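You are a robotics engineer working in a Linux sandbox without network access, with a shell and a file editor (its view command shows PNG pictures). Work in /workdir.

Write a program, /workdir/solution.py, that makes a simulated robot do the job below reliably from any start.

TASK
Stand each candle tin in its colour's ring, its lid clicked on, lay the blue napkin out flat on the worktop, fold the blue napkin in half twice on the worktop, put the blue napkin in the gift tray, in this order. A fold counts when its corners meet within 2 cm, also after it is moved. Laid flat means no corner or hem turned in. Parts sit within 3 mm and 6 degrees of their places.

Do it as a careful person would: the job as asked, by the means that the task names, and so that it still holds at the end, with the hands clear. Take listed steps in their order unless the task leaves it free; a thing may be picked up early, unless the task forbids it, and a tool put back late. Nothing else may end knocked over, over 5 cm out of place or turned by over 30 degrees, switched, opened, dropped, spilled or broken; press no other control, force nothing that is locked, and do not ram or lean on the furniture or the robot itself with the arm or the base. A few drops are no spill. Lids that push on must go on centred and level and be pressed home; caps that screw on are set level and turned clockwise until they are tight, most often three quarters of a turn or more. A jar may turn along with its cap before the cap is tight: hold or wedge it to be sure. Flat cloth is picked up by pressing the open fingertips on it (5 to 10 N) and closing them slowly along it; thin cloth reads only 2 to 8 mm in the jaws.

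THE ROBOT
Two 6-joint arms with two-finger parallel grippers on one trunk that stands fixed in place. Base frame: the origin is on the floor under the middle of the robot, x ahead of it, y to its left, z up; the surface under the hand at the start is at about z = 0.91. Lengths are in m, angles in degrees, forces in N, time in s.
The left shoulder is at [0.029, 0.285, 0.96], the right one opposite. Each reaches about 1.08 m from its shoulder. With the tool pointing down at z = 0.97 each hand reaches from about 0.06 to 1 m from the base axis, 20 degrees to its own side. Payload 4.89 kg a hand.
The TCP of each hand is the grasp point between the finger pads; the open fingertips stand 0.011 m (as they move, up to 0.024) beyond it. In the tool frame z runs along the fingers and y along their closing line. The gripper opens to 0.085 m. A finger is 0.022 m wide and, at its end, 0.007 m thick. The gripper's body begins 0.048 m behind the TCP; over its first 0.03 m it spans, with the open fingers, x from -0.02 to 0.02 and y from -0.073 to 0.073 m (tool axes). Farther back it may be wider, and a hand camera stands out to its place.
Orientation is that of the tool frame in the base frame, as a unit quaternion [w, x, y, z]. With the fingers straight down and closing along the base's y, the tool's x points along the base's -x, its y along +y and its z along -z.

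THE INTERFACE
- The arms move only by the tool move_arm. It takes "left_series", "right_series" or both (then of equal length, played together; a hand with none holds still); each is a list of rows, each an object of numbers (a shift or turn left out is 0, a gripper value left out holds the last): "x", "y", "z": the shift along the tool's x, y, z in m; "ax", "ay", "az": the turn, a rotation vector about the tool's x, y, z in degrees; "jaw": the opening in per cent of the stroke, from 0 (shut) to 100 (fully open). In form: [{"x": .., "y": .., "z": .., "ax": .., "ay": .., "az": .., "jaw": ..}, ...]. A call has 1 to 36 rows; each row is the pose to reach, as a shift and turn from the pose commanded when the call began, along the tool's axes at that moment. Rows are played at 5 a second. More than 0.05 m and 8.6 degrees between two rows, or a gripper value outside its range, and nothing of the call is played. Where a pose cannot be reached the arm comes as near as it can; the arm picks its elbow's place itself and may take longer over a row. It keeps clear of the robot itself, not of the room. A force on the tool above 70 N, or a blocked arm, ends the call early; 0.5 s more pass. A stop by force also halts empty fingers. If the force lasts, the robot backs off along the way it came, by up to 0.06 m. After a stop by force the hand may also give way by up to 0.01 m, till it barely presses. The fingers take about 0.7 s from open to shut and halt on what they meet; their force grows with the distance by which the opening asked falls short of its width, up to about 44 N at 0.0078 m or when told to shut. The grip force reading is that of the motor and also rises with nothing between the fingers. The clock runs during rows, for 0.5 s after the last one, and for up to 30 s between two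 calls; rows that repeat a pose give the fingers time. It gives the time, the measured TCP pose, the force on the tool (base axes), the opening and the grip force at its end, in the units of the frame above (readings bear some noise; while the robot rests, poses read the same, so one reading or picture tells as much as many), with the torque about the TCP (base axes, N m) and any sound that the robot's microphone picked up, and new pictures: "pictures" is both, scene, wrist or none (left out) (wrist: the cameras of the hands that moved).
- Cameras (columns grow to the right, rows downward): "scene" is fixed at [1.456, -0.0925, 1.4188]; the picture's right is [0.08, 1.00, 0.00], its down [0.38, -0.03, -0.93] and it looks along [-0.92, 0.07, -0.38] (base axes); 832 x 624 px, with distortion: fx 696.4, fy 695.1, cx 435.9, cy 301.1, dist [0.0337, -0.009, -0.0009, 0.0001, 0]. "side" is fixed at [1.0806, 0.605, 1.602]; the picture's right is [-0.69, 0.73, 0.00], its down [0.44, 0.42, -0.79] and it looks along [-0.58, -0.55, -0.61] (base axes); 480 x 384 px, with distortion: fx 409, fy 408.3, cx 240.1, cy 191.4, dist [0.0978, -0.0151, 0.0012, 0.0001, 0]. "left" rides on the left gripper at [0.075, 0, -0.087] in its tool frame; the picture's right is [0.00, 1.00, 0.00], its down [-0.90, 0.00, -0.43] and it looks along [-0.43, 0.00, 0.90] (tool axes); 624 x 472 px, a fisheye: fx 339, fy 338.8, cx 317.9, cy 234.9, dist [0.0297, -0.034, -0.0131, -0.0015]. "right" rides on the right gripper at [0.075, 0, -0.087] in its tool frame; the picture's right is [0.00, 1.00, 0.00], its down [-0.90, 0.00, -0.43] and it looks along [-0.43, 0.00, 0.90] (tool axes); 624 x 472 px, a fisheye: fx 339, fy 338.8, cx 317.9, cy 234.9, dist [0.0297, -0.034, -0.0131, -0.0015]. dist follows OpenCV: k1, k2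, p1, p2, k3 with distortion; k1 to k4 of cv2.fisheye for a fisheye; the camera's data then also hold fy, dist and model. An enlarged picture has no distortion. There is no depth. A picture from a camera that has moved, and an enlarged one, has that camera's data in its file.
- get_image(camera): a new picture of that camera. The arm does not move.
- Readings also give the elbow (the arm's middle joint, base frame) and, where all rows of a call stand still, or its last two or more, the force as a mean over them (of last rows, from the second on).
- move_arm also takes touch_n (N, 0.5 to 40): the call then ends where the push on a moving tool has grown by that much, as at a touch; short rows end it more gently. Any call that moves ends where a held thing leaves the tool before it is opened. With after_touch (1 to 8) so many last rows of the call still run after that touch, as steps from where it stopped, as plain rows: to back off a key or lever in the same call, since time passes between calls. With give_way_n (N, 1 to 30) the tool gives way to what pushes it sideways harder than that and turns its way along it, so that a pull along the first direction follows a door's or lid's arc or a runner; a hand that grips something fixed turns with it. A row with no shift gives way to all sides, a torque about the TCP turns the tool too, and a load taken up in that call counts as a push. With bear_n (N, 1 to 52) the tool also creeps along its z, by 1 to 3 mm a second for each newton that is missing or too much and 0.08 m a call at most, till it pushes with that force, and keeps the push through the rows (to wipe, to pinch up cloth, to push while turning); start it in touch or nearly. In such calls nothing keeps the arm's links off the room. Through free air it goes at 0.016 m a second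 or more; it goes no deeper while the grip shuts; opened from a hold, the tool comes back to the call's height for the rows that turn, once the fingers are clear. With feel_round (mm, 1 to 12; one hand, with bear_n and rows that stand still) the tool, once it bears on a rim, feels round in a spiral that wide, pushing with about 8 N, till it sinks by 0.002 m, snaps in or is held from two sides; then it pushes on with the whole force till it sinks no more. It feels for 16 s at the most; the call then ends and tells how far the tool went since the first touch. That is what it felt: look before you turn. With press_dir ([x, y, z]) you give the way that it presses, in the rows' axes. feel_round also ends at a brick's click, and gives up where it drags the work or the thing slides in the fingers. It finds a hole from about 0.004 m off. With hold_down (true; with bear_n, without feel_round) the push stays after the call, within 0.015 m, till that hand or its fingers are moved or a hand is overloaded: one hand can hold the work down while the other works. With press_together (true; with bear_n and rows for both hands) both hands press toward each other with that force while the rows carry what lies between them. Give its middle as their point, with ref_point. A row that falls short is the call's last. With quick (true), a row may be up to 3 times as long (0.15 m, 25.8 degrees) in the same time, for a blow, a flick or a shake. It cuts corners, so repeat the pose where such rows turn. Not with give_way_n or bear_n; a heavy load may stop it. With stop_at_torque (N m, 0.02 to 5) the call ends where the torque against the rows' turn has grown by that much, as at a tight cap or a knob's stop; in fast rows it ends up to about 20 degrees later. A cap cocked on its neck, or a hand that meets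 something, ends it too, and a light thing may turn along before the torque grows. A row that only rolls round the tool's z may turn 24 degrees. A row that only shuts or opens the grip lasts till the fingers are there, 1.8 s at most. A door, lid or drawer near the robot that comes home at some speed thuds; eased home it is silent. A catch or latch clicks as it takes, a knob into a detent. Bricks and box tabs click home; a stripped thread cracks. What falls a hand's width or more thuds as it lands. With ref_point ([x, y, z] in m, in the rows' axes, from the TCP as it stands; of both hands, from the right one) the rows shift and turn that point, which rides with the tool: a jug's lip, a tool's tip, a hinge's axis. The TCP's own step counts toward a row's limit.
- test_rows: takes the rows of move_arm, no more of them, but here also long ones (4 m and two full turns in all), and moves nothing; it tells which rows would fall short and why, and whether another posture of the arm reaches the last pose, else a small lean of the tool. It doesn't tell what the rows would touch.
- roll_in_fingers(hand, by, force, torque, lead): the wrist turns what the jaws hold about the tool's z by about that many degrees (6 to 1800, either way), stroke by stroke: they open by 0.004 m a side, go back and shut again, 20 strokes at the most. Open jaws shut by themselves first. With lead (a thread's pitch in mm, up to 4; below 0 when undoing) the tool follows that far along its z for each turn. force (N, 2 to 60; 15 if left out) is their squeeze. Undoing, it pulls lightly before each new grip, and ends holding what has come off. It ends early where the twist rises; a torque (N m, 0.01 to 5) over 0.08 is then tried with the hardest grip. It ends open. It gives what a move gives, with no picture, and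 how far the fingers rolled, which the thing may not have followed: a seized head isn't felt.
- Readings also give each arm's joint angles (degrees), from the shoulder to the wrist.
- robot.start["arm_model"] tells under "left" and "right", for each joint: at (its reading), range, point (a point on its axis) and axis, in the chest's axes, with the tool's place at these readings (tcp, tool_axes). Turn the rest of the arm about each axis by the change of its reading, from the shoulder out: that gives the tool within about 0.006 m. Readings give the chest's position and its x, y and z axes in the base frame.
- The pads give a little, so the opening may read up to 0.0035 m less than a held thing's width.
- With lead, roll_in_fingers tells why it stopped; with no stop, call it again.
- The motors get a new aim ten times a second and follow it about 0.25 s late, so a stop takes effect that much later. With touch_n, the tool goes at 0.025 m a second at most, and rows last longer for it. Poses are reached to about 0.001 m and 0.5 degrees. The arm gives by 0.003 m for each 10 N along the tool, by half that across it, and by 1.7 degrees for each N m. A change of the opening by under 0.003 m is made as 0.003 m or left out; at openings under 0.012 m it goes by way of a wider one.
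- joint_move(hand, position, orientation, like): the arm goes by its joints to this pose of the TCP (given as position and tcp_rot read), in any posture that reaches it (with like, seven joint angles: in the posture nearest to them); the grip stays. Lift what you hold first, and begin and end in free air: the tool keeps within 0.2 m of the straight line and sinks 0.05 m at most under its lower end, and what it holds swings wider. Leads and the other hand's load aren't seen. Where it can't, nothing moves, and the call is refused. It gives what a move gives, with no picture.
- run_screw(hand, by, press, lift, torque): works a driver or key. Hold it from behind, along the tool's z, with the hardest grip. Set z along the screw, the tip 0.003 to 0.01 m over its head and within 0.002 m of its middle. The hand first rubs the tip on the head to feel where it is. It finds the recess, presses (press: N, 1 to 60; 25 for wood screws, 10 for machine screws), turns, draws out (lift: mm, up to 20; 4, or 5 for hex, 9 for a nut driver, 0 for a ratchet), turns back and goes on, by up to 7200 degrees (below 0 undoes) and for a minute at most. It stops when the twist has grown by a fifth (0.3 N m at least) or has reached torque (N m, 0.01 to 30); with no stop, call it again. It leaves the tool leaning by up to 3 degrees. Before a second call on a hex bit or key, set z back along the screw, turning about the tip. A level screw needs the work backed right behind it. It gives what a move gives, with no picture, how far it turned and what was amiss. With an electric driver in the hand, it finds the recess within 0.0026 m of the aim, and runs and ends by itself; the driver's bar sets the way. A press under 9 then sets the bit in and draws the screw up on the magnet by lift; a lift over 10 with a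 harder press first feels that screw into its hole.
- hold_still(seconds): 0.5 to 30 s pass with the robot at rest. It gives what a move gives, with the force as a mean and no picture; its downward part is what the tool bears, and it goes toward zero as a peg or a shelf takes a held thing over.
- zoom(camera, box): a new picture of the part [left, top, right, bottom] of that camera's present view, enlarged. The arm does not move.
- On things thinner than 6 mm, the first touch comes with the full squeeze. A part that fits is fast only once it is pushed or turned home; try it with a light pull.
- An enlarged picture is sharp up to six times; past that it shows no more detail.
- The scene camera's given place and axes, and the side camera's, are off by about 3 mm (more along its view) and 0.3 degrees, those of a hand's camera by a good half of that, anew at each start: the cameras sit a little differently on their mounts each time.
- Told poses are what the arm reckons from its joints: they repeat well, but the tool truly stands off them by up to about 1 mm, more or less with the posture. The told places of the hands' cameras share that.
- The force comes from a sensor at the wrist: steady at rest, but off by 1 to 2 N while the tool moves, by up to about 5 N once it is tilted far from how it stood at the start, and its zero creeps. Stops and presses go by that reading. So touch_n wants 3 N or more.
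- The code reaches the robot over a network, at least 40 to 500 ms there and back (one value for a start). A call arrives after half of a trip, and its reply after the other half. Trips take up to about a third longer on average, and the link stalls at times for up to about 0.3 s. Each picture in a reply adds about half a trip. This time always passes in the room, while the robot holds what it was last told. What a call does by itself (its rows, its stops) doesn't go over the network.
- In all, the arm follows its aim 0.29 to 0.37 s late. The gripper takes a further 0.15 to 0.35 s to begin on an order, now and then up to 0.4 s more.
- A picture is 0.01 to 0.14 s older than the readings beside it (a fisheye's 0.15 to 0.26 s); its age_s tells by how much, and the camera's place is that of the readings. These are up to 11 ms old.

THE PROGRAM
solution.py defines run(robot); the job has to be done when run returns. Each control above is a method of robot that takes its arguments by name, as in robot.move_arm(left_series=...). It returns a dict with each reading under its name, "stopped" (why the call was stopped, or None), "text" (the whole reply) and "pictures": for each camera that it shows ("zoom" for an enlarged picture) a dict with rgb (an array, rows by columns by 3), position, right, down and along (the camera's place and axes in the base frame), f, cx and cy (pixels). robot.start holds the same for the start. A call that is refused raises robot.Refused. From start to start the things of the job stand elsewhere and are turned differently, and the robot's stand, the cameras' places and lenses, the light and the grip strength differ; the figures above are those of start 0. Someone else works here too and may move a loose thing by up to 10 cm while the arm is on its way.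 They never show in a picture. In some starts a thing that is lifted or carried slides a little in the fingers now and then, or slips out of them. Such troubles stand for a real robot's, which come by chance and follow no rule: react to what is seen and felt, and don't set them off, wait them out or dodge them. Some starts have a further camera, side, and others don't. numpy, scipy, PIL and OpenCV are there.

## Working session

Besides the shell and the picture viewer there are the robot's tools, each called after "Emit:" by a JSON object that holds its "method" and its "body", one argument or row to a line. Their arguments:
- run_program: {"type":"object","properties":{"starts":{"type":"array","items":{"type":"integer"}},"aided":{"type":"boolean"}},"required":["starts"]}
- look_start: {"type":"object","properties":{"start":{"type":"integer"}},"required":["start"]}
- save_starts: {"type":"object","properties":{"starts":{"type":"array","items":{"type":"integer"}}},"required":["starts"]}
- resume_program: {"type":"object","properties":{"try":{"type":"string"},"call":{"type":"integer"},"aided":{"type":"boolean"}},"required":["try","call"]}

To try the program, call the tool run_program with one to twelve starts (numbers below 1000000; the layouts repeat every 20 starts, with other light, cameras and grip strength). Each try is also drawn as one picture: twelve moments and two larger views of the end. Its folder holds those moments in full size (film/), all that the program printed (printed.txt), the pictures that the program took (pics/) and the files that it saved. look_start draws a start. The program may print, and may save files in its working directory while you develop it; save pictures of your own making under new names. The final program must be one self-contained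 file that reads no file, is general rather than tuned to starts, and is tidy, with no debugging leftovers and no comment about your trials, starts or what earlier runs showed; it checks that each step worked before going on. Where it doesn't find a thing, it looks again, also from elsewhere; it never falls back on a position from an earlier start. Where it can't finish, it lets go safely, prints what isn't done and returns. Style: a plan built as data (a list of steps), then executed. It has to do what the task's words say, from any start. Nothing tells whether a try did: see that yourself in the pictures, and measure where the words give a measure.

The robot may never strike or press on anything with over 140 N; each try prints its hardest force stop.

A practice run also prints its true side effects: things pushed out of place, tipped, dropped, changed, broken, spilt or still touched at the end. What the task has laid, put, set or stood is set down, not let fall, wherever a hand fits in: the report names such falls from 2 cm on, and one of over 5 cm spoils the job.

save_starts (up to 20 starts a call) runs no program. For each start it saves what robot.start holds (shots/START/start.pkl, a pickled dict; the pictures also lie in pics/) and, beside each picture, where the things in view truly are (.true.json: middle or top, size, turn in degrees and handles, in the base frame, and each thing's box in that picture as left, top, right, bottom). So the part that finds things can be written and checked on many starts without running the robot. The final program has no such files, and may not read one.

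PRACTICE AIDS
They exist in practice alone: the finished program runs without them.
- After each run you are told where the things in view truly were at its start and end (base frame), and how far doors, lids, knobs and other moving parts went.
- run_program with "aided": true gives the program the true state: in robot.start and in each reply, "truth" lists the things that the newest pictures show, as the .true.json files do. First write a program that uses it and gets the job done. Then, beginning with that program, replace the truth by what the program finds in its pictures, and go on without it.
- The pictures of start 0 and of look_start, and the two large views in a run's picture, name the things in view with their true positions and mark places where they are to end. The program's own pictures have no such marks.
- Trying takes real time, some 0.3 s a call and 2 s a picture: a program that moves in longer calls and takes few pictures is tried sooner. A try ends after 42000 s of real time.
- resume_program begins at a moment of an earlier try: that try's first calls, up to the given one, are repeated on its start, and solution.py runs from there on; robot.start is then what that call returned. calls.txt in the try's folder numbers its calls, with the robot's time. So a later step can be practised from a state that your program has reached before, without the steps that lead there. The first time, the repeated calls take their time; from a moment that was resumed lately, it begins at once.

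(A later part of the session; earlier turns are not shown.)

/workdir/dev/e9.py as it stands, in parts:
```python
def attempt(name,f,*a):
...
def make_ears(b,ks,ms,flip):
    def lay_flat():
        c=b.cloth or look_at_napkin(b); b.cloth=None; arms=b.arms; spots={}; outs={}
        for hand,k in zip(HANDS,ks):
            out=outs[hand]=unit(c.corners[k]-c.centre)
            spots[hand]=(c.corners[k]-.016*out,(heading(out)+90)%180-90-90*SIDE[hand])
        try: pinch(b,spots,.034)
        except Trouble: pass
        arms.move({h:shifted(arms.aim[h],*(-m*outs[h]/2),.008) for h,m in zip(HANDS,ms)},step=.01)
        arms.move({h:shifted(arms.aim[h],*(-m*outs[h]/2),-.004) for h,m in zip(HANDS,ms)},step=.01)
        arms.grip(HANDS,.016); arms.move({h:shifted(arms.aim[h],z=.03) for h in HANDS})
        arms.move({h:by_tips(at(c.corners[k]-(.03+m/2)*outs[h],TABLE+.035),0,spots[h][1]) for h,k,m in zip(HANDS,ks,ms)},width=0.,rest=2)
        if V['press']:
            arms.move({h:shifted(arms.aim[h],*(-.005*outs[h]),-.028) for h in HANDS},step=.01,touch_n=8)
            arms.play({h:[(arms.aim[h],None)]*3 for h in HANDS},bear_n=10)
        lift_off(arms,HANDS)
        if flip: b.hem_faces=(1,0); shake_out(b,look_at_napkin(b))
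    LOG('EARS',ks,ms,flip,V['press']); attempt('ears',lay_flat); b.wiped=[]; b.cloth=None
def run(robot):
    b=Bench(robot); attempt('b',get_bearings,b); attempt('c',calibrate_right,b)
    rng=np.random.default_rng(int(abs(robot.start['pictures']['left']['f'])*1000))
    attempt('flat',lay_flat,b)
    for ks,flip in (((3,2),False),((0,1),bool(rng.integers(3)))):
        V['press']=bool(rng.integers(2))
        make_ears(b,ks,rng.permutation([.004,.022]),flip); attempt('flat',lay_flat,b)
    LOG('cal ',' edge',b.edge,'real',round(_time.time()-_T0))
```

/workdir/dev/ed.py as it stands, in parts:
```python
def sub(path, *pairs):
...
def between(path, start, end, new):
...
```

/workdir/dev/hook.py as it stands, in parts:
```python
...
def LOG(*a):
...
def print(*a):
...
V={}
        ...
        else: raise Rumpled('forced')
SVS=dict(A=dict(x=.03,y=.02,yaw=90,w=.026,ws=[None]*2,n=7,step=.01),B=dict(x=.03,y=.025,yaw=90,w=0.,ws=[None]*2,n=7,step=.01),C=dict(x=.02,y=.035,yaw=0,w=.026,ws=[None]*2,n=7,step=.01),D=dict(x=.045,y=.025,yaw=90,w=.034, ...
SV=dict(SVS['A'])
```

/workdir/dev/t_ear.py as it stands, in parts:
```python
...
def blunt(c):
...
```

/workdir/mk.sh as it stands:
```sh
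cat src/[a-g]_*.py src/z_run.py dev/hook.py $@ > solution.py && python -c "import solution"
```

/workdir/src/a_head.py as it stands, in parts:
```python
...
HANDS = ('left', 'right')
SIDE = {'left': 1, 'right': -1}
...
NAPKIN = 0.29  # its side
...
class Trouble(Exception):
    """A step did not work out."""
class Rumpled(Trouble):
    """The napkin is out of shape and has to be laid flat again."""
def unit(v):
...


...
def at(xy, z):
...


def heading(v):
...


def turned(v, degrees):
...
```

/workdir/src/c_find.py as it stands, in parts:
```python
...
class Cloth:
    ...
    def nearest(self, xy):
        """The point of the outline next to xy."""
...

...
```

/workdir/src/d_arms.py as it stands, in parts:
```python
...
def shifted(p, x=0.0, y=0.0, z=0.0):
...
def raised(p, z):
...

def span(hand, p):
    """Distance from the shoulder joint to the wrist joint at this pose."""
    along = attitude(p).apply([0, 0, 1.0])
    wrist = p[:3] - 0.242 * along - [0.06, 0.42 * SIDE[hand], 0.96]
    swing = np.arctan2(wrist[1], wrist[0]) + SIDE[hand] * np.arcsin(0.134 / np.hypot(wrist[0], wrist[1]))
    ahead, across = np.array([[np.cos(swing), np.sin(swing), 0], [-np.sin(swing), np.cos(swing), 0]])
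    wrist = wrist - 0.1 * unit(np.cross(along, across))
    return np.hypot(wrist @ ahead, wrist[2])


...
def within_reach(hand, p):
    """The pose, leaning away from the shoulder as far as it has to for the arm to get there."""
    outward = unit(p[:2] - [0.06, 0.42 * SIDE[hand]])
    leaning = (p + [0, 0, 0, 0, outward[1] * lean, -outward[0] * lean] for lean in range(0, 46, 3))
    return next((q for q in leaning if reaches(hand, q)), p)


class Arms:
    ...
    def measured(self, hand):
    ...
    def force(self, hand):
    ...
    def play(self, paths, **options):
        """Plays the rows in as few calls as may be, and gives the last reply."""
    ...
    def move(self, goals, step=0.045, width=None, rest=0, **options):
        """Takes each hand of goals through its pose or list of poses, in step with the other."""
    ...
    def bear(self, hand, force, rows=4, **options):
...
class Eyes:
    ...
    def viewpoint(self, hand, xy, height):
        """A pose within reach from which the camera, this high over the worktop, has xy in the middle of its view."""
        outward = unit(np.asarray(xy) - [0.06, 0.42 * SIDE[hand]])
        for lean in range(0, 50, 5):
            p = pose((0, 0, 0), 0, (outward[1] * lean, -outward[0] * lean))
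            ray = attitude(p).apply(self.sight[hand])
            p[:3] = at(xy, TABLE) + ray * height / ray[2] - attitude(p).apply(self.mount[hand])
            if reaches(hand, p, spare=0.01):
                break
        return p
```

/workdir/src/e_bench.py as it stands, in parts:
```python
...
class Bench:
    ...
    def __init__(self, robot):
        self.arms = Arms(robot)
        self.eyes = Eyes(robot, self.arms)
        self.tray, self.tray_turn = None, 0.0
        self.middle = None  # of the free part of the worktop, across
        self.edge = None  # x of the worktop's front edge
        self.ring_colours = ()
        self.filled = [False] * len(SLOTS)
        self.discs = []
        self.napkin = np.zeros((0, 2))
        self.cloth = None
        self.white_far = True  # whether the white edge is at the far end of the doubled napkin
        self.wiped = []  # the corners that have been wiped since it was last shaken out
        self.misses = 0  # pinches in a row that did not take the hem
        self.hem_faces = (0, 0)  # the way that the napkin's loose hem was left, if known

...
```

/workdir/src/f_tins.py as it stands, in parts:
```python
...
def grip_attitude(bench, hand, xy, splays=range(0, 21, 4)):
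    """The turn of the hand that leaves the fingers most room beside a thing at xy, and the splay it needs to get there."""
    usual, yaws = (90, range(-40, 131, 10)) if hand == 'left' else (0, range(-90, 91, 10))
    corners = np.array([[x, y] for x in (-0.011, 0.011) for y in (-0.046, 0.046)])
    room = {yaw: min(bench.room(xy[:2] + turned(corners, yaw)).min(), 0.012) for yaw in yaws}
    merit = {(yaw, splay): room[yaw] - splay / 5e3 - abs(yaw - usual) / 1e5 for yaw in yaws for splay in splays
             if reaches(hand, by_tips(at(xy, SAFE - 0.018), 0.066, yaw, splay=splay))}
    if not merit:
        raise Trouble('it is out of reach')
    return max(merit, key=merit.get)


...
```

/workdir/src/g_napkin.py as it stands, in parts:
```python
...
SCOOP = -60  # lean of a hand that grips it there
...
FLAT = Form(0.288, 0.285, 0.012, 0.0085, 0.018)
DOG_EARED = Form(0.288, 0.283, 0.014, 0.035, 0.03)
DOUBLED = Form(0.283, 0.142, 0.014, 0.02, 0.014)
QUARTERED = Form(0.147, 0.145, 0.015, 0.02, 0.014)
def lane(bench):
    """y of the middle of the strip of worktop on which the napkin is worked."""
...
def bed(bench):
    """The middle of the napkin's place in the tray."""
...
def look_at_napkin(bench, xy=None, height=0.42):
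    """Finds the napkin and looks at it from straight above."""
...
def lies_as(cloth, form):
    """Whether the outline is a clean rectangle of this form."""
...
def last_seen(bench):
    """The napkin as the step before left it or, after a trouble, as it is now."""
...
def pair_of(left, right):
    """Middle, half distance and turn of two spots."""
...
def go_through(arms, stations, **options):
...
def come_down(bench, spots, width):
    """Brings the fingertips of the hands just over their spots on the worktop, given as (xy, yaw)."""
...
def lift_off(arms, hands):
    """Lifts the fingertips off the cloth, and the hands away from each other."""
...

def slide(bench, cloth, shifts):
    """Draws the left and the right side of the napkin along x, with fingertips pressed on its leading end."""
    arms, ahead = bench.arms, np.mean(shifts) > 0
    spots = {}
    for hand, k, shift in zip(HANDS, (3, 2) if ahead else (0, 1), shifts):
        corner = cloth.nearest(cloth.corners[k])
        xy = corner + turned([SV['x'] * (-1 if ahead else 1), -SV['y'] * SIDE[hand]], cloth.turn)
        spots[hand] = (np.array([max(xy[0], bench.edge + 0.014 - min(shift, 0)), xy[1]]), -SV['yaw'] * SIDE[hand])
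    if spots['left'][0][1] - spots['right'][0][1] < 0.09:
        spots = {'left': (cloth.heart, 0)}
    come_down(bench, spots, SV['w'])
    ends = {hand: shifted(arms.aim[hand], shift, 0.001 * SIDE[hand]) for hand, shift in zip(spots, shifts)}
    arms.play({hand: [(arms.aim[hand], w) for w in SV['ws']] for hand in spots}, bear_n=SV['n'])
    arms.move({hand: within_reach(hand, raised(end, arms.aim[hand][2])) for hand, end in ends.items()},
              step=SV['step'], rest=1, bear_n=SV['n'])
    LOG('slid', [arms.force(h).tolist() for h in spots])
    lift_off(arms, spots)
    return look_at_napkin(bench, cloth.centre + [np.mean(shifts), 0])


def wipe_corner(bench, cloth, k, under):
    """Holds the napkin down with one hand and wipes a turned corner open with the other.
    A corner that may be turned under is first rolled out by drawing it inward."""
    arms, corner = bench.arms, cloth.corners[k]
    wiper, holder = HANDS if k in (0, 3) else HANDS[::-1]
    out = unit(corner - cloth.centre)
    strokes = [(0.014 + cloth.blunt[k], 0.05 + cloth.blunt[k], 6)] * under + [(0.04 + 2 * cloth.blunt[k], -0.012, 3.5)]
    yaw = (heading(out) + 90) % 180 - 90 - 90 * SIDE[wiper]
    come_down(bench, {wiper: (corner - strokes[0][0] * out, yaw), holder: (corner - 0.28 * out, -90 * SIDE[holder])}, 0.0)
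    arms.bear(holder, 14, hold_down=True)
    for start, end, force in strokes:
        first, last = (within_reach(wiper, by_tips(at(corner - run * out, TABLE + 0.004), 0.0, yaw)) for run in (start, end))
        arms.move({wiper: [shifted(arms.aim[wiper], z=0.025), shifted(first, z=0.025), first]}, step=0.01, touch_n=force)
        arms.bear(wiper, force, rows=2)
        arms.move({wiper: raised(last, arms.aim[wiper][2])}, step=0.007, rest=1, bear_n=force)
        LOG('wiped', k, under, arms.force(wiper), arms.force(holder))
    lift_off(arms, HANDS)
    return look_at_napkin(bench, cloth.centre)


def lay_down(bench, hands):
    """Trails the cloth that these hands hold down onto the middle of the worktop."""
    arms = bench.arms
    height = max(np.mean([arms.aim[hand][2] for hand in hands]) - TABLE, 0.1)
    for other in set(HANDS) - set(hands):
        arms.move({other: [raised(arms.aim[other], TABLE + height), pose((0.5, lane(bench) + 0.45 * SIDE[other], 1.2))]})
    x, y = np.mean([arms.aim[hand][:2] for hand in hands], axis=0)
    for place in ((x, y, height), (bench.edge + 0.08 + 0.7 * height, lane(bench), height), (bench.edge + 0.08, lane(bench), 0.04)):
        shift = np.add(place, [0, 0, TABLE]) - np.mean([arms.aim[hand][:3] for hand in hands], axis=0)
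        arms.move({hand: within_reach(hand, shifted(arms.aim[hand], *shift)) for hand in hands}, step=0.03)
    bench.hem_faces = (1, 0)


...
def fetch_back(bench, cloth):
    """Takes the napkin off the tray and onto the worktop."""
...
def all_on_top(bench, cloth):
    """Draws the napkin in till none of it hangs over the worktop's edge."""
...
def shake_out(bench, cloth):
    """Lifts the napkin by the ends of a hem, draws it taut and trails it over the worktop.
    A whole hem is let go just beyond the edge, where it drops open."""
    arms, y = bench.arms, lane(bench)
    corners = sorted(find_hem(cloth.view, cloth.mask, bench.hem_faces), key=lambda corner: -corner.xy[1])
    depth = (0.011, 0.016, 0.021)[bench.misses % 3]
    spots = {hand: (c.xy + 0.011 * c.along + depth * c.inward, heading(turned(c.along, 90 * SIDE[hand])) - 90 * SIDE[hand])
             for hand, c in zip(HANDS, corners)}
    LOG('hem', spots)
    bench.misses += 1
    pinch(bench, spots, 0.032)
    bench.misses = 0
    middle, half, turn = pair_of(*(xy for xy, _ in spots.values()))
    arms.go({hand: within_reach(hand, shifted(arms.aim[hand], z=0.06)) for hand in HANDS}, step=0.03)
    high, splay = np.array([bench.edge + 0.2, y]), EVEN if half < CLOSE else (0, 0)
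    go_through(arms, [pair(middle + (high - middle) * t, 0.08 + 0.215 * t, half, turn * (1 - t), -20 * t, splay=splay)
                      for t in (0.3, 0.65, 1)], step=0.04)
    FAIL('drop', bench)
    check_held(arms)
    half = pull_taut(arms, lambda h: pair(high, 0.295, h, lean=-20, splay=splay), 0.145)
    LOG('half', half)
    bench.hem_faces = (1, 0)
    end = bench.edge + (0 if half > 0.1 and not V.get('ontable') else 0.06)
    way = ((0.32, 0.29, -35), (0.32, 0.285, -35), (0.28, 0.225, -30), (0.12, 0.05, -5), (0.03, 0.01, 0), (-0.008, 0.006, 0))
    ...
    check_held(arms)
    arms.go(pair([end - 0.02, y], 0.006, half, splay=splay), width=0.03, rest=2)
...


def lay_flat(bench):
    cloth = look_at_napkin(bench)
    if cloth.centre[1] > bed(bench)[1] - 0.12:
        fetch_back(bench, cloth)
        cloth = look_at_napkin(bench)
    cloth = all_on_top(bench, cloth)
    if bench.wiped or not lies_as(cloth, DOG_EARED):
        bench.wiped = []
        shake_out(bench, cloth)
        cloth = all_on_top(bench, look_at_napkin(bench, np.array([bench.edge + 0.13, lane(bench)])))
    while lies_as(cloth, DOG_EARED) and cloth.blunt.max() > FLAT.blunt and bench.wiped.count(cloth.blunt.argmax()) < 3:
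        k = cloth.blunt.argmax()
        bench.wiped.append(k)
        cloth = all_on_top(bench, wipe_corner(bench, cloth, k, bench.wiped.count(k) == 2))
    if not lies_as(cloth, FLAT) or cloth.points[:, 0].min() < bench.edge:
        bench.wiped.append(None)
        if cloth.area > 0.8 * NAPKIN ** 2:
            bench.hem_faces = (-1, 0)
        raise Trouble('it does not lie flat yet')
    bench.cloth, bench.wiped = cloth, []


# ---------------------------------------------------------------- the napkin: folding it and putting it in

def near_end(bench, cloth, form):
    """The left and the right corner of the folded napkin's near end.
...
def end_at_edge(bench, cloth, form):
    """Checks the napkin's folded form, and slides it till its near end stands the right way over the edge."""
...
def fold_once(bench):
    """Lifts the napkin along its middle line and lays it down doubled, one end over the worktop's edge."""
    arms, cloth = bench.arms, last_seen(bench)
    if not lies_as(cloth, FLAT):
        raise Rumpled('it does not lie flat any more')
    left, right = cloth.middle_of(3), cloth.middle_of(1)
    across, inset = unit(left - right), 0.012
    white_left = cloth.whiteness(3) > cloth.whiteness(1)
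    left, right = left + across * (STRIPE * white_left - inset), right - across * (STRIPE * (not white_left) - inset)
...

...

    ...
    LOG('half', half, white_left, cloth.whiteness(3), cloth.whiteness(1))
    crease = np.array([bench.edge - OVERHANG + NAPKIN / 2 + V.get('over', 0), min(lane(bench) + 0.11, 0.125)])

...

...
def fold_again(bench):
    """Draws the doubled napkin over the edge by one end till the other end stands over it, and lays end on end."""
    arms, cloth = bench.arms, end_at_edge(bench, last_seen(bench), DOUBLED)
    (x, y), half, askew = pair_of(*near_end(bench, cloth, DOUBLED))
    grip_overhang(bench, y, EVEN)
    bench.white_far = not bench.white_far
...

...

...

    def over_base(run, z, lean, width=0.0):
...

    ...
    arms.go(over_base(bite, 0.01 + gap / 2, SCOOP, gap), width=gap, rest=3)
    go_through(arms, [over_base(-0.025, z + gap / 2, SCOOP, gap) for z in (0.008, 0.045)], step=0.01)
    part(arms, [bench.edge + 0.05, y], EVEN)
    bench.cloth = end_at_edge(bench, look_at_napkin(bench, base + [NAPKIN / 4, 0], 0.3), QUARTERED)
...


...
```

```bash
cd /workdir && cp src/g_napkin.py dev/g_v5.py.txt && cat > /tmp/ed1.py <<'EOF'
import sys; sys.path.insert(0,'dev')
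from ed import *
G='src/g_napkin.py'
between(G,'def slide(','def lay_down(','''def slide(bench, cloth, shifts):
    """Draws the left and the right side of the napkin along x, with fingertips pressed on its leading end."""
    arms, ahead = bench.arms, np.mean(shifts) > 0
    spots = {}
    for hand, k, shift in zip(HANDS, (3, 2) if ahead else (0, 1), shifts):
        xy = cloth.nearest(cloth.corners[k]) + turned([-0.03 if ahead else 0.03, -0.02 * SIDE[hand]], cloth.turn)
        spots[hand] = (np.array([max(xy[0], bench.edge + 0.014 - min(shift, 0)), xy[1]]), -90 * SIDE[hand])
    if spots['left'][0][1] - spots['right'][0][1] < 0.09:
        spots = {'left': (cloth.heart, 0)}
    come_down(bench, spots, 0.026)
    ends = {hand: shifted(arms.aim[hand], shift, 0.001 * SIDE[hand]) for hand, shift in zip(spots, shifts)}
    arms.play({hand: [(arms.aim[hand], None)] * 2 for hand in spots}, bear_n=7)
    arms.move({hand: within_reach(hand, raised(end, arms.aim[hand][2])) for hand, end in ends.items()},
              step=0.01, rest=1, bear_n=7)
    lift_off(arms, spots)
    return look_at_napkin(bench, cloth.centre + [np.mean(shifts), 0])


def open_corner(bench, cloth, k):
    """Holds the napkin down with one hand. The other sweeps a turned-up corner outward, just clear of
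    the cloth under it, and presses it flat."""
    arms, corner, depth = bench.arms, cloth.corners[k], cloth.blunt[k]
    sweeper, holder = HANDS if k in (0, 3) else HANDS[::-1]
    out, run = unit(corner - cloth.centre), 0.024 + 2 * depth
    yaw = (heading(out) + 90) % 180 - 90 - 90 * SIDE[sweeper]
    come_down(bench, {sweeper: (corner - run * out, yaw), holder: (corner - 0.28 * out, -90 * SIDE[holder])}, 0.0)
    arms.bear(holder, 8, hold_down=True)
    arms.bear(sweeper, 4, rows=2)
    clear = shifted(arms.measured(sweeper), z=0.003)
    arms.move({sweeper: clear}, rest=1)
    LOG('clear', np.round(arms.measured(sweeper) - clear, 4)[2], arms.force(sweeper))
    arms.move({sweeper: within_reach(sweeper, shifted(clear, *(run - depth / 2) * out))}, step=0.006, touch_n=5)
    LOG('swept', k, arms.force(sweeper), arms.force(holder))
    arms.bear(sweeper, 10, rows=12)
    lift_off(arms, HANDS)
    return look_at_napkin(bench, cloth.centre)


''')
sub(G,("end = bench.edge + (0 if half > 0.1 and not V.get('ontable') else 0.06)","end = bench.edge + (0 if half > 0.1 else 0.06)"),
 ("NAPKIN / 2 + V.get('over', 0), min","NAPKIN / 2, min"))
between(G,'def lay_flat(','# ---------------------------------------------------------------- the napkin: folding','''def lay_flat(bench):
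    cloth = look_at_napkin(bench)
    if cloth.centre[1] > bed(bench)[1] - 0.12:
        fetch_back(bench, cloth)
        cloth = look_at_napkin(bench)
    cloth = all_on_top(bench, cloth)
    if not V.pop('noshake', False):
        shake_out(bench, cloth)
        cloth = all_on_top(bench, look_at_napkin(bench, np.array([bench.edge + 0.13, lane(bench)])))
    for k in range(4):
        if lies_as(cloth, DOG_EARED) and cloth.blunt[k] > FLAT.blunt:
            cloth = all_on_top(bench, open_corner(bench, cloth, k))
    if not lies_as(cloth, FLAT) or cloth.points[:, 0].min() < bench.edge:
        if cloth.area > 0.8 * NAPKIN ** 2:
            tucked_under = lies_as(cloth, DOG_EARED) and cloth.blunt[2:].max() > FLAT.blunt
            bench.hem_faces = (1, 0) if tucked_under else (-1, 0)
        raise Trouble('it does not lie flat yet')
    bench.cloth = cloth


''')
sub(G,('''    if not lies_as(cloth, FLAT):
        raise Rumpled('it does not lie flat any more')
''','''    if not lies_as(cloth, FLAT):
        raise Rumpled('it does not lie flat any more')
'''),
('''    go_through(arms, [over_base(-0.025, z + gap / 2, SCOOP, gap) for z in (0.008, 0.045)], step=0.01)
''','''    go_through(arms, [over_base(-0.022, 0.008 + gap / 2, SCOOP, gap), over_base(-0.025, 0.05, -40, gap)], step=0.01)
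'''),
('''    arms, cloth = bench.arms, end_at_edge(bench, last_seen(bench), DOUBLED)
    (x, y), half, askew = pair_of(*near_end(bench, cloth, DOUBLED))
''','''    arms, cloth = bench.arms, last_seen(bench)
    if lies_as(cloth, QUARTERED):
        bench.cloth = cloth
        return
    (x, y), half, askew = pair_of(*near_end(bench, end_at_edge(bench, cloth, DOUBLED), DOUBLED))
'''))
sub('src/e_bench.py',("        self.wiped = []  # the corners that have been wiped since it was last shaken out\n",""))
sub('src/f_tins.py',('''    usual, yaws = (90, range(-40, 131, 10)) if hand == 'left' else (0, range(-90, 91, 10))
''','''    usual, yaws = (90, range(-40, 131, 10)) if hand == 'left' else (0, range(-90, 91, 10))
    yaws = [yaw for yaw in yaws if abs(yaw - heading(xy[:2] - shoulder(hand))) < 170]  # the wrist turns no farther
'''))
sub('src/d_arms.py',('''def span(hand, p):''','''def shoulder(hand):
    return np.array([0.06, 0.42 * SIDE[hand]])


def span(hand, p):'''),
("wrist = p[:3] - 0.242 * along - [0.06, 0.42 * SIDE[hand], 0.96]","wrist = p[:3] - 0.242 * along - at(shoulder(hand), 0.96)"),
("outward = unit(p[:2] - [0.06, 0.42 * SIDE[hand]])","outward = unit(p[:2] - shoulder(hand))"),
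("outward = unit(np.asarray(xy) - [0.06, 0.42 * SIDE[hand]])","outward = unit(xy - shoulder(hand))"))
sub('dev/e9.py',("b.wiped=[]; b.cloth=None","b.cloth=None; V['noshake']=True"),
("    attempt('flat',lay_flat,b)\n    for","    attempt('flat',lay_flat,b)\n    def iron():\n        def lay_flat(): b.cloth=open_corner(b,b.cloth,2)\n        lay_flat()\n    if b.cloth: LOG('IRON'); attempt('iron',iron)\n    for"),
("flip); attempt('flat',lay_flat,b)","flip); attempt('flat',lay_flat,b)\n        if not b.cloth: attempt('flat',lay_flat,b)"))
s=open('dev/hook.py').read(); open('dev/hook.py','w').write(s[:s.index('SVS=dict')])
EOF
python3 /tmp/ed1.py && ./mk.sh dev/e9.py; tail -12 dev/e9.py
```

```text
    b=Bench(robot); attempt('b',get_bearings,b); attempt('c',calibrate_right,b)
    rng=np.random.default_rng(int(abs(robot.start['pictures']['left']['f'])*1000))
    attempt('flat',lay_flat,b)
    def iron():
        def lay_flat(): b.cloth=open_corner(b,b.cloth,2)
        lay_flat()
    if b.cloth: LOG('IRON'); attempt('iron',iron)
    for ks,flip in (((3,2),False),((0,1),bool(rng.integers(3)))):
        V['press']=bool(rng.integers(2))
        make_ears(b,ks,rng.permutation([.004,.022]),flip); attempt('flat',lay_flat,b)
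        if not b.cloth: attempt('flat',lay_flat,b)
    LOG('cal ',' edge',b.edge,'real',round(_time.time()-_T0))
```

Emit:
{"method": "run_program", "body": {
  "starts": [230,239,233,235,242,228,249],
  "aided": true
}}

```text
start 230: the program ran to its end; ended at 286 s after 138 calls; force stops 0; side effects: none; picture: runs/024_start230/film.png
truly, at the start (base frame, m): candle tin middle [0.49, -0.288, 0.927], turned -105.0 degrees; candle tin middle [0.498, -0.188, 0.927], turned -84.0 degrees; candle tin middle [0.568, -0.209, 0.927], turned 94.0 degrees; candle tin middle [0.591, -0.331, 0.927], turned 177.0 degrees; tin lid middle [0.607, -0.117, 0.916], turned -175.0 degrees; tin lid middle [0.456, -0.504, 0.916], turned -32.0 degrees; tin lid middle [0.514, -0.37, 0.916], turned -20.0 degrees; tin lid middle [0.603, -0.488, 0.916], turned 137.0 degrees; blue napkin middle [0.56, 0.049, 0.928], its own corners [[0.581, 0.083, 0.911], [0.63, -0.01, 0.911], [0.54, -0.048, 0.911], [0.447, 0.133, 0.911]], 31% lying open; worktop top [0.8, 0.12, 0.91], turned -90.0 degrees; gift tray top [0.555, 0.364, 0.914], turned -90.0 degrees; tea towel middle [0.79, -0.325, 0.913], its own corners [[0.676, -0.492, 0.911], [0.681, -0.49, 0.913], [0.68, -0.484, 0.914], [0.68, -0.479, 0.916]], 27% lying open; gift tray middle [0.555, 0.44, 0.922], turned -90.0 degrees; top linen drawer unit drawer middle [0.642, -0.255, 0.776], slid to -0.0 (shut 0.0, open 0.475)
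truly, at the end (base frame, m): candle tin middle [0.49, -0.288, 0.927], turned -105.0 degrees; candle tin middle [0.498, -0.188, 0.927], turned -84.0 degrees; candle tin middle [0.568, -0.209, 0.927], turned 94.0 degrees; candle tin middle [0.591, -0.331, 0.927], turned 177.0 degrees; tin lid middle [0.617, -0.132, 0.916], turned 161.0 degrees; tin lid middle [0.456, -0.504, 0.916], turned -32.0 degrees; tin lid middle [0.514, -0.37, 0.916], turned -20.0 degrees; tin lid middle [0.603, -0.488, 0.916], turned 137.0 degrees; blue napkin middle [0.574, 0.053, 0.911], its own corners [[0.438, 0.197, 0.914], [0.43, -0.087, 0.917], [0.72, -0.09, 0.911], [0.712, 0.198, 0.925]], 97% lying open; worktop top [0.8, 0.12, 0.91], turned -90.0 degrees; gift tray top [0.555, 0.364, 0.914], turned -90.0 degrees; tea towel middle [0.79, -0.325, 0.913], its own corners [[0.676, -0.492, 0.911], [0.681, -0.49, 0.913], [0.68, -0.484, 0.914], [0.68, -0.479, 0.916]], 27% lying open; top linen drawer unit drawer middle [0.642, -0.255, 0.776], slid to -0.0 (shut 0.0, open 0.475); scallop shell middle [0.726, 0.316, 0.919], turned -134.0 degrees
truly, parts that move: top linen drawer unit drawer slides from 0 (shut) to 475 (open) mm: -0 at the start, -0 to -0 on the way, -0 at the end; kitchen scale tare button slides from 0 (shut) to 2 (open) mm: -0 at the start, -0 to -0 on the way, -0 at the end

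start 239: the program ran to its end; ended at 388 s after 184 calls; force stops 0; side effects: none; picture: runs/024_start239/film.png
truly, at the start (base frame, m): candle tin middle [0.569, -0.31, 0.927], turned -178.0 degrees; candle tin middle [0.541, -0.434, 0.927], turned -96.0 degrees; candle tin middle [0.724, -0.304, 0.927], turned -64.0 degrees; candle tin middle [0.717, -0.416, 0.927], turned 18.0 degrees; tin lid middle [0.568, -0.537, 0.916], turned 83.0 degrees; tin lid middle [0.583, -0.625, 0.916], turned -85.0 degrees; tin lid middle [0.673, -0.508, 0.916], turned -71.0 degrees; tin lid middle [0.709, -0.614, 0.916], turned 73.0 degrees; blue napkin middle [0.697, -0.095, 0.927], its own corners [[0.728, -0.058, 0.911], [0.755, -0.146, 0.911], [0.646, -0.198, 0.911], [0.58, -0.008, 0.911]], 30% lying open; worktop top [0.9, -0.03, 0.91], turned -90.0 degrees; gift tray top [0.655, 0.214, 0.914], turned -90.0 degrees; gift tray middle [0.655, 0.29, 0.922], turned -90.0 degrees; scallop shell middle [0.826, 0.166, 0.919], turned -134.0 degrees; whelk shell middle [0.81, 0.222, 0.923], turned 64.0 degrees
truly, at the end (base frame, m): candle tin middle [0.569, -0.31, 0.927], turned -178.0 degrees; candle tin middle [0.541, -0.434, 0.927], turned -96.0 degrees; candle tin middle [0.724, -0.304, 0.927], turned -64.0 degrees; candle tin middle [0.717, -0.416, 0.927], turned 18.0 degrees; tin lid middle [0.568, -0.537, 0.916], turned 83.0 degrees; tin lid middle [0.583, -0.625, 0.916], turned -85.0 degrees; tin lid middle [0.673, -0.508, 0.916], turned -71.0 degrees; tin lid middle [0.709, -0.614, 0.916], turned 73.0 degrees; blue napkin middle [0.676, -0.091, 0.911], its own corners [[0.53, 0.053, 0.918], [0.536, -0.233, 0.914], [0.819, -0.232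, 0.918], [0.818, 0.055, 0.918]], 99% lying open; worktop top [0.9, -0.03, 0.91], turned -90.0 degrees; gift tray top [0.655, 0.214, 0.914], turned -90.0 degrees; gift tray middle [0.655, 0.29, 0.922], turned -90.0 degrees; scallop shell middle [0.818, 0.338, 0.92], turned -86.0 degrees; cockle shell middle [0.81, 0.272, 0.921], turned -74.0 degrees; whelk shell middle [0.81, 0.222, 0.923], turned 64.0 degrees; kitchen scale tare button middle [0.804, 0.53, 0.929], slid to -0.0 (shut 0.0, open 0.002)
truly, parts that move: kitchen scale tare button slides from 0 (shut) to 2 (open) mm: -0 at the start, -0 to -0 on the way, -0 at the end; top linen drawer unit drawer slides from 0 (shut) to 475 (open) mm: -0 at the start, -0 to -0 on the way, -0 at the end

start 233: the program ran to its end; ended at 351 s after 169 calls; force stops 0; side effects: none; picture: runs/024_start233/film.png
truly, at the start (base frame, m): candle tin middle [0.532, -0.223, 0.927], turned -34.0 degrees; candle tin middle [0.53, -0.393, 0.927], turned -121.0 degrees; candle tin middle [0.678, -0.313, 0.927], turned -17.0 degrees; candle tin middle [0.616, -0.407, 0.927], turned 96.0 degrees; tin lid middle [0.532, -0.476, 0.916], turned -83.0 degrees; tin lid middle [0.545, -0.552, 0.916], turned -89.0 degrees; tin lid middle [0.66, -0.495, 0.916], turned -85.0 degrees; tin lid middle [0.661, -0.585, 0.916], turned -75.0 degrees; blue napkin middle [0.601, -0.052, 0.928], its own corners [[0.647, -0.01, 0.911], [0.673, -0.11, 0.911], [0.554, -0.129, 0.911], [0.525, 0.077, 0.911]], 32% lying open; worktop top [0.85, 0.02, 0.91], turned -90.0 degrees; gift tray top [0.605, 0.264, 0.914], turned -90.0 degrees; gift tray middle [0.605, 0.34, 0.922], turned -90.0 degrees; tea towel middle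 [0.84, -0.425, 0.913], its own corners [[0.726, -0.592, 0.911], [0.731, -0.59, 0.913], [0.73, -0.583, 0.914], [0.73, -0.579, 0.916]], 27% lying open; scallop shell middle [0.776, 0.216, 0.919], turned -134.0 degrees; whelk shell middle [0.76, 0.272, 0.923], turned 64.0 degrees; top linen drawer unit drawer middle [0.692, -0.355, 0.776], slid to -0.0 (shut 0.0, open 0.475)
truly, at the end (base frame, m): candle tin middle [0.532, -0.224, 0.927], turned -33.0 degrees; candle tin middle [0.53, -0.393, 0.927], turned -121.0 degrees; candle tin middle [0.678, -0.313, 0.927], turned -17.0 degrees; candle tin middle [0.616, -0.407, 0.927], turned 96.0 degrees; tin lid middle [0.532, -0.476, 0.916], turned -83.0 degrees; tin lid middle [0.545, -0.552, 0.916], turned -89.0 degrees; tin lid middle [0.66, -0.495, 0.916], turned -85.0 degrees; tin lid middle [0.661, -0.585, 0.916], turned -75.0 degrees; blue napkin middle [0.633, -0.059, 0.911], its own corners [[0.49, 0.078, 0.918], [0.49, -0.189, 0.919], [0.779, -0.204, 0.911], [0.772, 0.09, 0.923]], 96% lying open; worktop top [0.85, 0.02, 0.91], turned -90.0 degrees; gift tray top [0.605, 0.264, 0.914], turned -90.0 degrees; tea towel middle [0.84, -0.425, 0.913], its own corners [[0.726, -0.592, 0.911], [0.731, -0.59, 0.913], [0.73, -0.583, 0.914], [0.73, -0.579, 0.916]], 27% lying open; top linen drawer unit drawer middle [0.692, -0.355, 0.776], slid to -0.0 (shut 0.0, open 0.475); scallop shell middle [0.776, 0.216, 0.919], turned -134.0 degrees
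truly, parts that move: top linen drawer unit drawer slides from 0 (shut) to 475 (open) mm: -0 at the start, -0 to -0 on the way, -0 at the end; kitchen scale tare button slides from 0 (shut) to 2 (open) mm: -0 at the start, -0 to -0 on the way, -0 at the end

start 235: the program ran to its end; ended at 308 s after 136 calls; force stops 0; side effects: none; picture: runs/024_start235/film.png
truly, at the start (base frame, m): candle tin middle [0.56, -0.251, 0.927], turned -133.0 degrees; candle tin middle [0.634, -0.405, 0.927], turned -99.0 degrees; candle tin middle [0.74, -0.277, 0.927], turned -9.0 degrees; candle tin middle [0.73, -0.366, 0.927], turned 71.0 degrees; tin lid middle [0.607, -0.485, 0.916], turned -90.0 degrees; tin lid middle [0.585, -0.586, 0.916], turned -148.0 degrees; tin lid middle [0.683, -0.482, 0.916], turned -98.0 degrees; tin lid middle [0.641, -0.246, 0.916], turned 177.0 degrees; blue napkin middle [0.684, -0.038, 0.928], its own corners [[0.714, -0.006, 0.911], [0.756, -0.084, 0.911], [0.629, -0.104, 0.91], [0.597, 0.058, 0.911]], 30% lying open; worktop top [0.9, 0.02, 0.91], turned -90.0 degrees; gift tray top [0.655, 0.264, 0.914], turned -90.0 degrees
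truly, at the end (base frame, m): candle tin middle [0.56, -0.251, 0.927], turned -133.0 degrees; candle tin middle [0.634, -0.405, 0.927], turned -99.0 degrees; candle tin middle [0.74, -0.277, 0.927], turned -9.0 degrees; candle tin middle [0.73, -0.366, 0.927], turned 71.0 degrees; tin lid middle [0.607, -0.485, 0.916], turned -90.0 degrees; tin lid middle [0.585, -0.586, 0.916], turned -148.0 degrees; tin lid middle [0.683, -0.482, 0.916], turned -98.0 degrees; tin lid middle [0.641, -0.246, 0.916], turned 177.0 degrees; blue napkin middle [0.668, -0.043, 0.911], its own corners [[0.536, 0.104, 0.912], [0.526, -0.184, 0.924], [0.813, -0.186, 0.911], [0.812, 0.098, 0.926]], 98% lying open; worktop top [0.9, 0.02, 0.91], turned -90.0 degrees; gift tray top [0.655, 0.264, 0.914], turned -90.0 degrees; scallop shell middle [0.826, 0.216, 0.919], turned -134.0 degrees
truly, parts that move: kitchen scale tare button slides from 0 (shut) to 2 (open) mm: -0 at the start, -0 to -0 on the way, -0 at the end; top linen drawer unit drawer slides from 0 (shut) to 475 (open) mm: -0 at the start, -0 to -0 on the way, -0 at the end

start 242: the program ran to its end; ended at 284 s after 130 calls; force stops 0; side effects: none; picture: runs/024_start242/film.png
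truly, at the start (base frame, m): candle tin middle [0.471, -0.304, 0.927], turned -1.0 degrees; candle tin middle [0.487, -0.404, 0.927], turned -79.0 degrees; candle tin middle [0.596, -0.226, 0.927], turned 100.0 degrees; candle tin middle [0.63, -0.377, 0.927], turned 138.0 degrees; tin lid middle [0.523, -0.505, 0.916], turned -105.0 degrees; tin lid middle [0.462, -0.605, 0.916], turned -31.0 degrees; tin lid middle [0.629, -0.483, 0.916], turned 169.0 degrees; tin lid middle [0.615, -0.58, 0.916], turned -132.0 degrees; blue napkin middle [0.568, -0.054, 0.927], its own corners [[0.59, -0.032, 0.911], [0.615, -0.126, 0.911], [0.52, -0.135, 0.911], [0.504, 0.062, 0.911]], 30% lying open; worktop top [0.8, 0.02, 0.91], turned -90.0 degrees; gift tray top [0.555, 0.264, 0.914], turned -90.0 degrees; tea towel middle [0.79, -0.425, 0.913], its own corners [[0.676, -0.592, 0.911], [0.681, -0.59, 0.913], [0.68, -0.584, 0.914], [0.68, -0.579, 0.916]], 27% lying open; top linen drawer unit drawer middle [0.642, -0.355, 0.776], slid to -0.0 (shut 0.0, open 0.475)
truly, at the end (base frame, m): candle tin middle [0.471, -0.304, 0.927], turned -1.0 degrees; candle tin middle [0.487, -0.404, 0.927], turned -79.0 degrees; candle tin middle [0.596, -0.226, 0.927], turned 100.0 degrees; candle tin middle [0.63, -0.377, 0.927], turned 138.0 degrees; tin lid middle [0.523, -0.505, 0.916], turned -105.0 degrees; tin lid middle [0.462, -0.605, 0.916], turned -31.0 degrees; tin lid middle [0.629, -0.483, 0.916], turned 169.0 degrees; tin lid middle [0.615, -0.58, 0.916], turned -132.0 degrees; blue napkin middle [0.629, -0.068, 0.911], its own corners [[0.786, 0.057, 0.911], [0.753, -0.224, 0.915], [0.474, -0.194, 0.911], [0.505, 0.093, 0.912]], 95% lying open; worktop top [0.8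, 0.02, 0.91], turned -90.0 degrees; gift tray top [0.555, 0.264, 0.914], turned -90.0 degrees; tea towel middle [0.79, -0.425, 0.913], its own corners [[0.676, -0.592, 0.911], [0.681, -0.59, 0.913], [0.68, -0.584, 0.914], [0.68, -0.579, 0.916]], 27% lying open; top linen drawer unit drawer middle [0.642, -0.355, 0.776], slid to -0.0 (shut 0.0, open 0.475); scallop shell middle [0.726, 0.216, 0.919], turned -134.0 degrees
truly, parts that move: top linen drawer unit drawer slides from 0 (shut) to 475 (open) mm: -0 at the start, -0 to -0 on the way, -0 at the end; kitchen scale tare button slides from 0 (shut) to 2 (open) mm: -0 at the start, -0 to -0 on the way, -0 at the end

start 228: the program ran to its end; ended at 301 s after 125 calls; force stops 0; side effects: none; picture: runs/024_start228/film.png
truly, at the start (base frame, m): candle tin middle [0.753, -0.184, 0.927], turned -71.0 degrees; candle tin middle [0.662, -0.31, 0.927], turned -109.0 degrees; candle tin middle [0.726, -0.451, 0.927], turned 125.0 degrees; candle tin middle [0.758, -0.3, 0.927], turned 8.0 degrees; tin lid middle [0.628, -0.183, 0.916], turned -115.0 degrees; tin lid middle [0.602, -0.531, 0.916], turned -3.0 degrees; tin lid middle [0.629, -0.426, 0.916], turned 156.0 degrees; tin lid middle [0.716, -0.548, 0.916], turned 172.0 degrees; blue napkin middle [0.727, 0.007, 0.928], its own corners [[0.766, 0.037, 0.911], [0.792, -0.05, 0.911], [0.629, -0.049, 0.911], [0.708, 0.143, 0.911]], 31% lying open; worktop top [0.95, 0.07, 0.91], turned -90.0 degrees; gift tray top [0.705, 0.314, 0.914], turned -90.0 degrees
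truly, at the end (base frame, m): candle tin middle [0.753, -0.184, 0.927], turned -71.0 degrees; candle tin middle [0.662, -0.31, 0.927], turned -109.0 degrees; candle tin middle [0.726, -0.451, 0.927], turned 125.0 degrees; candle tin middle [0.758, -0.3, 0.927], turned 8.0 degrees; tin lid middle [0.626, -0.188, 0.916], turned -109.0 degrees; tin lid middle [0.602, -0.531, 0.916], turned -3.0 degrees; tin lid middle [0.629, -0.426, 0.916], turned 156.0 degrees; tin lid middle [0.716, -0.548, 0.916], turned 172.0 degrees; blue napkin middle [0.717, -0.015, 0.911], its own corners [[0.584, 0.132, 0.919], [0.578, -0.142, 0.913], [0.856, -0.167, 0.917], [0.859, 0.124, 0.923]], 97% lying open; worktop top [0.95, 0.07, 0.91], turned -90.0 degrees; gift tray top [0.705, 0.314, 0.914], turned -90.0 degrees
truly, parts that move: kitchen scale tare button slides from 0 (shut) to 2 (open) mm: -0 at the start, -0 to -0 on the way, -0 at the end; top linen drawer unit drawer slides from 0 (shut) to 475 (open) mm: -0 at the start, -0 to -0 on the way, -0 at the end; second linen drawer unit drawer slides from 0 (shut) to 475 (open) mm: 0 at the start, 0 to 0 on the way, 0 at the end

start 249: the program ran to its end; ended at 299 s after 136 calls; force stops 0; side effects: none; picture: runs/024_start249/film.png
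truly, at the start (base frame, m): candle tin middle [0.682, -0.409, 0.927], turned 85.0 degrees; candle tin middle [0.539, -0.246, 0.927], turned 98.0 degrees; candle tin middle [0.638, -0.218, 0.927], turned -27.0 degrees; candle tin middle [0.647, -0.332, 0.927], turned 77.0 degrees; tin lid middle [0.511, -0.439, 0.916], turned -95.0 degrees; tin lid middle [0.531, -0.543, 0.916], turned -24.0 degrees; tin lid middle [0.522, -0.337, 0.916], turned 34.0 degrees; tin lid middle [0.67, -0.499, 0.916], turned -166.0 degrees; blue napkin middle [0.621, -0.003, 0.927], its own corners [[0.664, 0.032, 0.911], [0.684, -0.045, 0.911], [0.535, -0.08, 0.911], [0.592, 0.128, 0.911]], 32% lying open; worktop top [0.85, 0.07, 0.91], turned -90.0 degrees; gift tray top [0.605, 0.314, 0.914], turned -90.0 degrees; tea towel middle [0.84, -0.375, 0.913], its own corners [[0.726, -0.542, 0.911], [0.731, -0.54, 0.913], [0.73, -0.534, 0.914], [0.73, -0.529, 0.916]], 27% lying open; top linen drawer unit drawer middle [0.692, -0.305, 0.776], slid to -0.0 (shut 0.0, open 0.475); gift tray middle [0.605, 0.39, 0.922], turned -90.0 degrees; scallop shell middle [0.776, 0.266, 0.919], turned -134.0 degrees; whelk shell middle [0.761, 0.322, 0.923], turned 64.0 degrees
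truly, at the end (base frame, m): candle tin middle [0.682, -0.409, 0.927], turned 85.0 degrees; candle tin middle [0.539, -0.246, 0.927], turned 98.0 degrees; candle tin middle [0.638, -0.218, 0.927], turned -27.0 degrees; candle tin middle [0.647, -0.332, 0.927], turned 77.0 degrees; tin lid middle [0.511, -0.439, 0.916], turned -95.0 degrees; tin lid middle [0.531, -0.543, 0.916], turned -24.0 degrees; tin lid middle [0.522, -0.337, 0.916], turned 34.0 degrees; tin lid middle [0.67, -0.499, 0.916], turned -166.0 degrees; blue napkin middle [0.623, 0.004, 0.911], its own corners [[0.486, 0.152, 0.912], [0.478, -0.132, 0.914], [0.766, -0.144, 0.918], [0.765, 0.146, 0.922]], 98% lying open; worktop top [0.85, 0.07, 0.91], turned -90.0 degrees; gift tray top [0.605, 0.314, 0.914], turned -90.0 degrees; tea towel middle [0.84, -0.375, 0.913], its own corners [[0.726, -0.542, 0.911], [0.731, -0.54, 0.913], [0.73, -0.534, 0.914], [0.73, -0.529, 0.916]], 27% lying open; top linen drawer unit drawer middle [0.692, -0.305, 0.776], slid to -0.0 (shut 0.0, open 0.475); scallop shell middle [0.776, 0.266, 0.919], turned -134.0 degrees
truly, parts that move: top linen drawer unit drawer slides from 0 (shut) to 475 (open) mm: -0 at the start, -0 to -0 on the way, -0 at the end; kitchen scale tare button slides from 0 (shut) to 2 (open) mm: -0 at the start, -0 to -0 on the way, -0 at the end
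```

```bash
cd /workdir && cat > dev/t_ear.py <<'EOF'
import sys,glob,re,numpy as np,ast
# per look: how far each true corner (NL,NR,FR,FL) lies inside the sharp corner, and its height
for f in sorted(glob.glob(f'runs/{sys.argv[1]}_start*/log.txt')):
    L=open(f).read().split('\n'); out=[]
    for i,l in enumerate(L):
        if 'CLOTH' in l and i+1<len(L) and 'TRUE' in L[i+1]:
            C=np.array(ast.literal_eval(re.search(r'TRUE (\[\[.*\]\])',L[i+1]).group(1)))
            S=np.array(ast.literal_eval(re.search(r'(\[\[.*\]\])',l).group(1)))
            o=float(re.search(r'open ([\d.]+)',L[i+1]).group(1)); b=int(re.search(r'blunt (\d+)',l).group(1)); q=re.search(r'q(\d+)',l).group(1)
            if C[:,2].min()<900 or o<.8: out.append('q%s~'%q); continue
            k=np.argmin(np.linalg.norm(C[None,:,:2]-S[:,None],axis=-1),axis=1); u=(S.mean(0)-S)/np.linalg.norm(S.mean(0)-S,axis=1)[:,None]
            d=((C[k,:2]-S)*u).sum(1)
            out.append('q%s[%s b%d o%d]'%(q,' '.join('%d/%d'%(a,z-910) for a,z in zip(d,C[k,2])),b,o*100))
        elif re.match(r'\d+ (EARS|IRON)',l): out.append('\n   '+l.split(' ',1)[1])
        elif ' swept' in l: out.append('SW'+l.split()[2])
        elif ' half' in l: out.append('SH%.0f'%(1000*float(l.split()[2])))
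        elif 'trouble' in l: out.append('!'+l.split(' ',3)[3][:22])
    print(f.split('/')[1][4:],' '.join(out))
EOF
python3 dev/t_ear.py 024; grep -h 'clear\|swept' runs/024_start239/log.txt | head -8
```

```text
start228 q9~ SH129 q10~ q11[-2/1 -1/1 -6/1 -9/1 b3 o99] 
   IRON SW2 q12[-3/1 -2/1 -7/1 -9/1 b3 o99] 
   EARS (3, 2) [0.004 0.022] False False q13[-2/1 0/1 21/1 -2/1 b28 o98] SW2 q14[-3/1 -1/1 19/1 -2/1 b25 o99] !it does not lie flat y q15[-3/1 -1/1 19/1 -3/1 b26 o99] SH129 q16~ q17[-4/12 8/9 -2/7 0/13 b7 o98] 
   EARS (0, 1) [0.022 0.004] False False q18[1/9 14/9 0/7 -1/13 b11 o97] SW1 q19[1/9 11/3 -2/7 -1/13 b7 o97]
start230 q9~ SH125 q10~ q11[-3/1 -2/5 -3/10 -7/1 b2 o98] 
   IRON SW2 q12[-4/1 -2/5 -2/10 -7/1 b2 o98] 
   EARS (3, 2) [0.004 0.022] False False q13[-4/1 -2/5 11/1 -1/1 b19 o97] SW2 q14[-4/1 0/1 11/1 -1/1 b17 o94] !it does not lie flat y q15[-5/1 -1/1 13/1 0/1 b18 o94] q16[-5/1 -1/1 13/1 -1/1 b18 o94] SH127 q17~ q18[-4/6 15/9 -4/1 -4/15 b17 o98] SW1 q19[-5/6 0/7 -2/1 -2/15 b3 o98] 
   EARS (0, 1) [0.022 0.004] False False q20[1/4 12/14 -3/1 -3/15 b13 o97] SW1 q21[2/4 2/7 -2/1 -3/15 b7 o97]
start233 q9~ SH125 q10~ q11[-5/1 -6/3 0/5 -7/1 b2 o98] 
   IRON SW2 q12[-4/1 -6/3 -2/4 -7/1 b2 o98] 
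   EARS (3, 2) [0.004 0.022] False False q13[-5/1 -3/4 10/1 2/1 b15 o96] SW2 q14[-4/1 -5/1 9/1 1/1 b15 o95] SW3 q15[-4/1 -5/1 9/1 2/1 b15 o95] !it does not lie flat y q16[-6/1 -4/1 10/1 0/1 b17 o95] SH124 q17~ q18[-4/10 -3/1 -6/1 -2/13 b2 o98] 
   EARS (0, 1) [0.022 0.004] False False q19[-2/4 16/1 -3/1 -2/12 b20 o97] SW1 q20[-1/3 17/1 -4/1 -2/14 b20 o94] q21[-1/5 4/7 -4/1 -2/13 b5 o93] !it does not lie flat y q22[-3/5 4/7 -3/1 -1/13 b6 o93] SH121 q23~ q24[-2/8 0/9 -6/1 -2/13 b1 o96]
start235 q9~ SH118 q10~ q11[-7/1 4/8 -2/1 -7/1 b4 o99] 
   IRON SW2 q12[-6/1 5/8 -2/1 -7/1 b5 o99] 
   EARS (3, 2) [0.004 0.022] False False q13[-6/1 4/7 16/1 3/1 b17 o96] SW2 q14[-7/1 4/7 9/1 2/1 b12 o97] SW3 q15[-7/1 4/7 9/1 1/1 b12 o97] !it does not lie flat y q16[-8/1 4/7 12/1 3/1 b12 o97] SH129 q17~ q18[-4/8 8/12 4/1 1/18 b7 o98] 
   EARS (0, 1) [0.022 0.004] False False q19[-1/2 16/16 2/1 1/16 b12 o97] SW1 q20[-1/2 5/14 3/1 0/16 b6 o98]
start239 q9~ SH131 q10~ q11[-4/1 -1/1 -1/13 -7/1 b3 o100] 
   IRON SW2 q12[-4/1 -2/1 -4/9 -7/1 b2 o100] 
   EARS (3, 2) [0.004 0.022] False False q13[-5/1 -2/1 7/1 1/1 b15 o97] SW2 q14[-5/1 -2/1 14/2 0/1 b18 o98] SW3 q15[-4/1 -2/1 14/2 1/1 b20 o98] !it does not lie flat y q16[-4/1 -2/1 14/2 1/1 b19 o98] !the fingers did not ta 
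   EARS (0, 1) [0.022 0.004] False False q17[-4/1 -2/1 11/1 -7/1 b15 o97] q18[9/1 3/1 10/2 -7/1 b17 o96] SW0 q19[11/1 2/1 11/2 -8/1 b16 o97] SW2 q20[9/3 2/1 16/1 -8/1 b19 o97] !it does not lie flat y q21[9/3 2/1 15/1 -9/1 b18 o97] SH130 q22~ q23[-2/8 6/4 4/8 9/9 b15 o98] SW1 q24[-3/8 4/4 4/8 8/9 b14 o98] SW3 q25[-4/8 4/4 4/8 -1/8 b7 o99]
start242 q9~ SH129 q10~ q11[-4/1 0/1 0/14 -9/1 b3 o99] 
   IRON SW2 q12[-4/1 0/1 0/12 -9/1 b3 o99] 
   EARS (3, 2) [0.004 0.022] False False q13[-5/1 1/1 8/1 0/1 b16 o99] SW2 q14[-4/1 0/1 14/2 0/1 b20 o98] !it does not lie flat y q15[-4/1 1/1 14/2 0/1 b20 o98] !the fingers did not ta 
   EARS (0, 1) [0.022 0.004] False False q16[-4/1 1/1 -1/5 -7/1 b6 o94] q17[-4/1 0/1 -2/5 -7/1 b6 o94] q18[5/1 11/1 0/5 -7/1 b13 o91] q19[6/1 11/1 0/5 -6/1 b14 o91] SW0 q20[-1/2 9/1 0/5 -6/1 b12 o95] SW1 q21[-1/2 6/1 -1/5 -7/1 b8 o95]
start249 q9~ SH127 q10~ q11[-4/3 1/1 -6/1 -7/1 b4 o99] 
   IRON SW2 q12[-5/3 2/1 -6/1 -8/1 b4 o99] 
   EARS (3, 2) [0.004 0.022] False False q13[-5/3 2/1 9/1 1/1 b15 o99] SW2 q14[-6/3 2/1 12/1 2/1 b15 o100] SW3 q15[-5/3 2/1 11/1 1/1 b15 o100] !it does not lie flat y q16[-5/3 2/1 14/1 1/1 b17 o100] SH129 q17~ q18[-4/5 4/1 0/8 -5/12 b6 o99] 
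   EARS (0, 1) [0.022 0.004] False False q19[1/2 14/2 2/8 -6/12 b13 o98] SW1 q20[1/2 3/4 1/8 -6/12 b7 o98]
110 clear 0.0 [-0.1  0.8 -0.1]
111 swept 2 [-0.4  0.5  0.5] [-0.9  1.1  6.8]
154 clear 0.0004 [0.  0.5 0.3]
157 swept 2 [0.  1.  0.7] [-0.9  1.5  9.1]
176 clear 0.0002 [ 0.5  0.2 -0.4]
178 swept 3 [0.1 0.3 0.3] [ 0.1 -0.1  7.5]
257 clear 0.0007 [0.3 0.4 0. ]
260 swept 0 [ 0.3  0.5 -0.1] [-1.   0.3  8. ]
```

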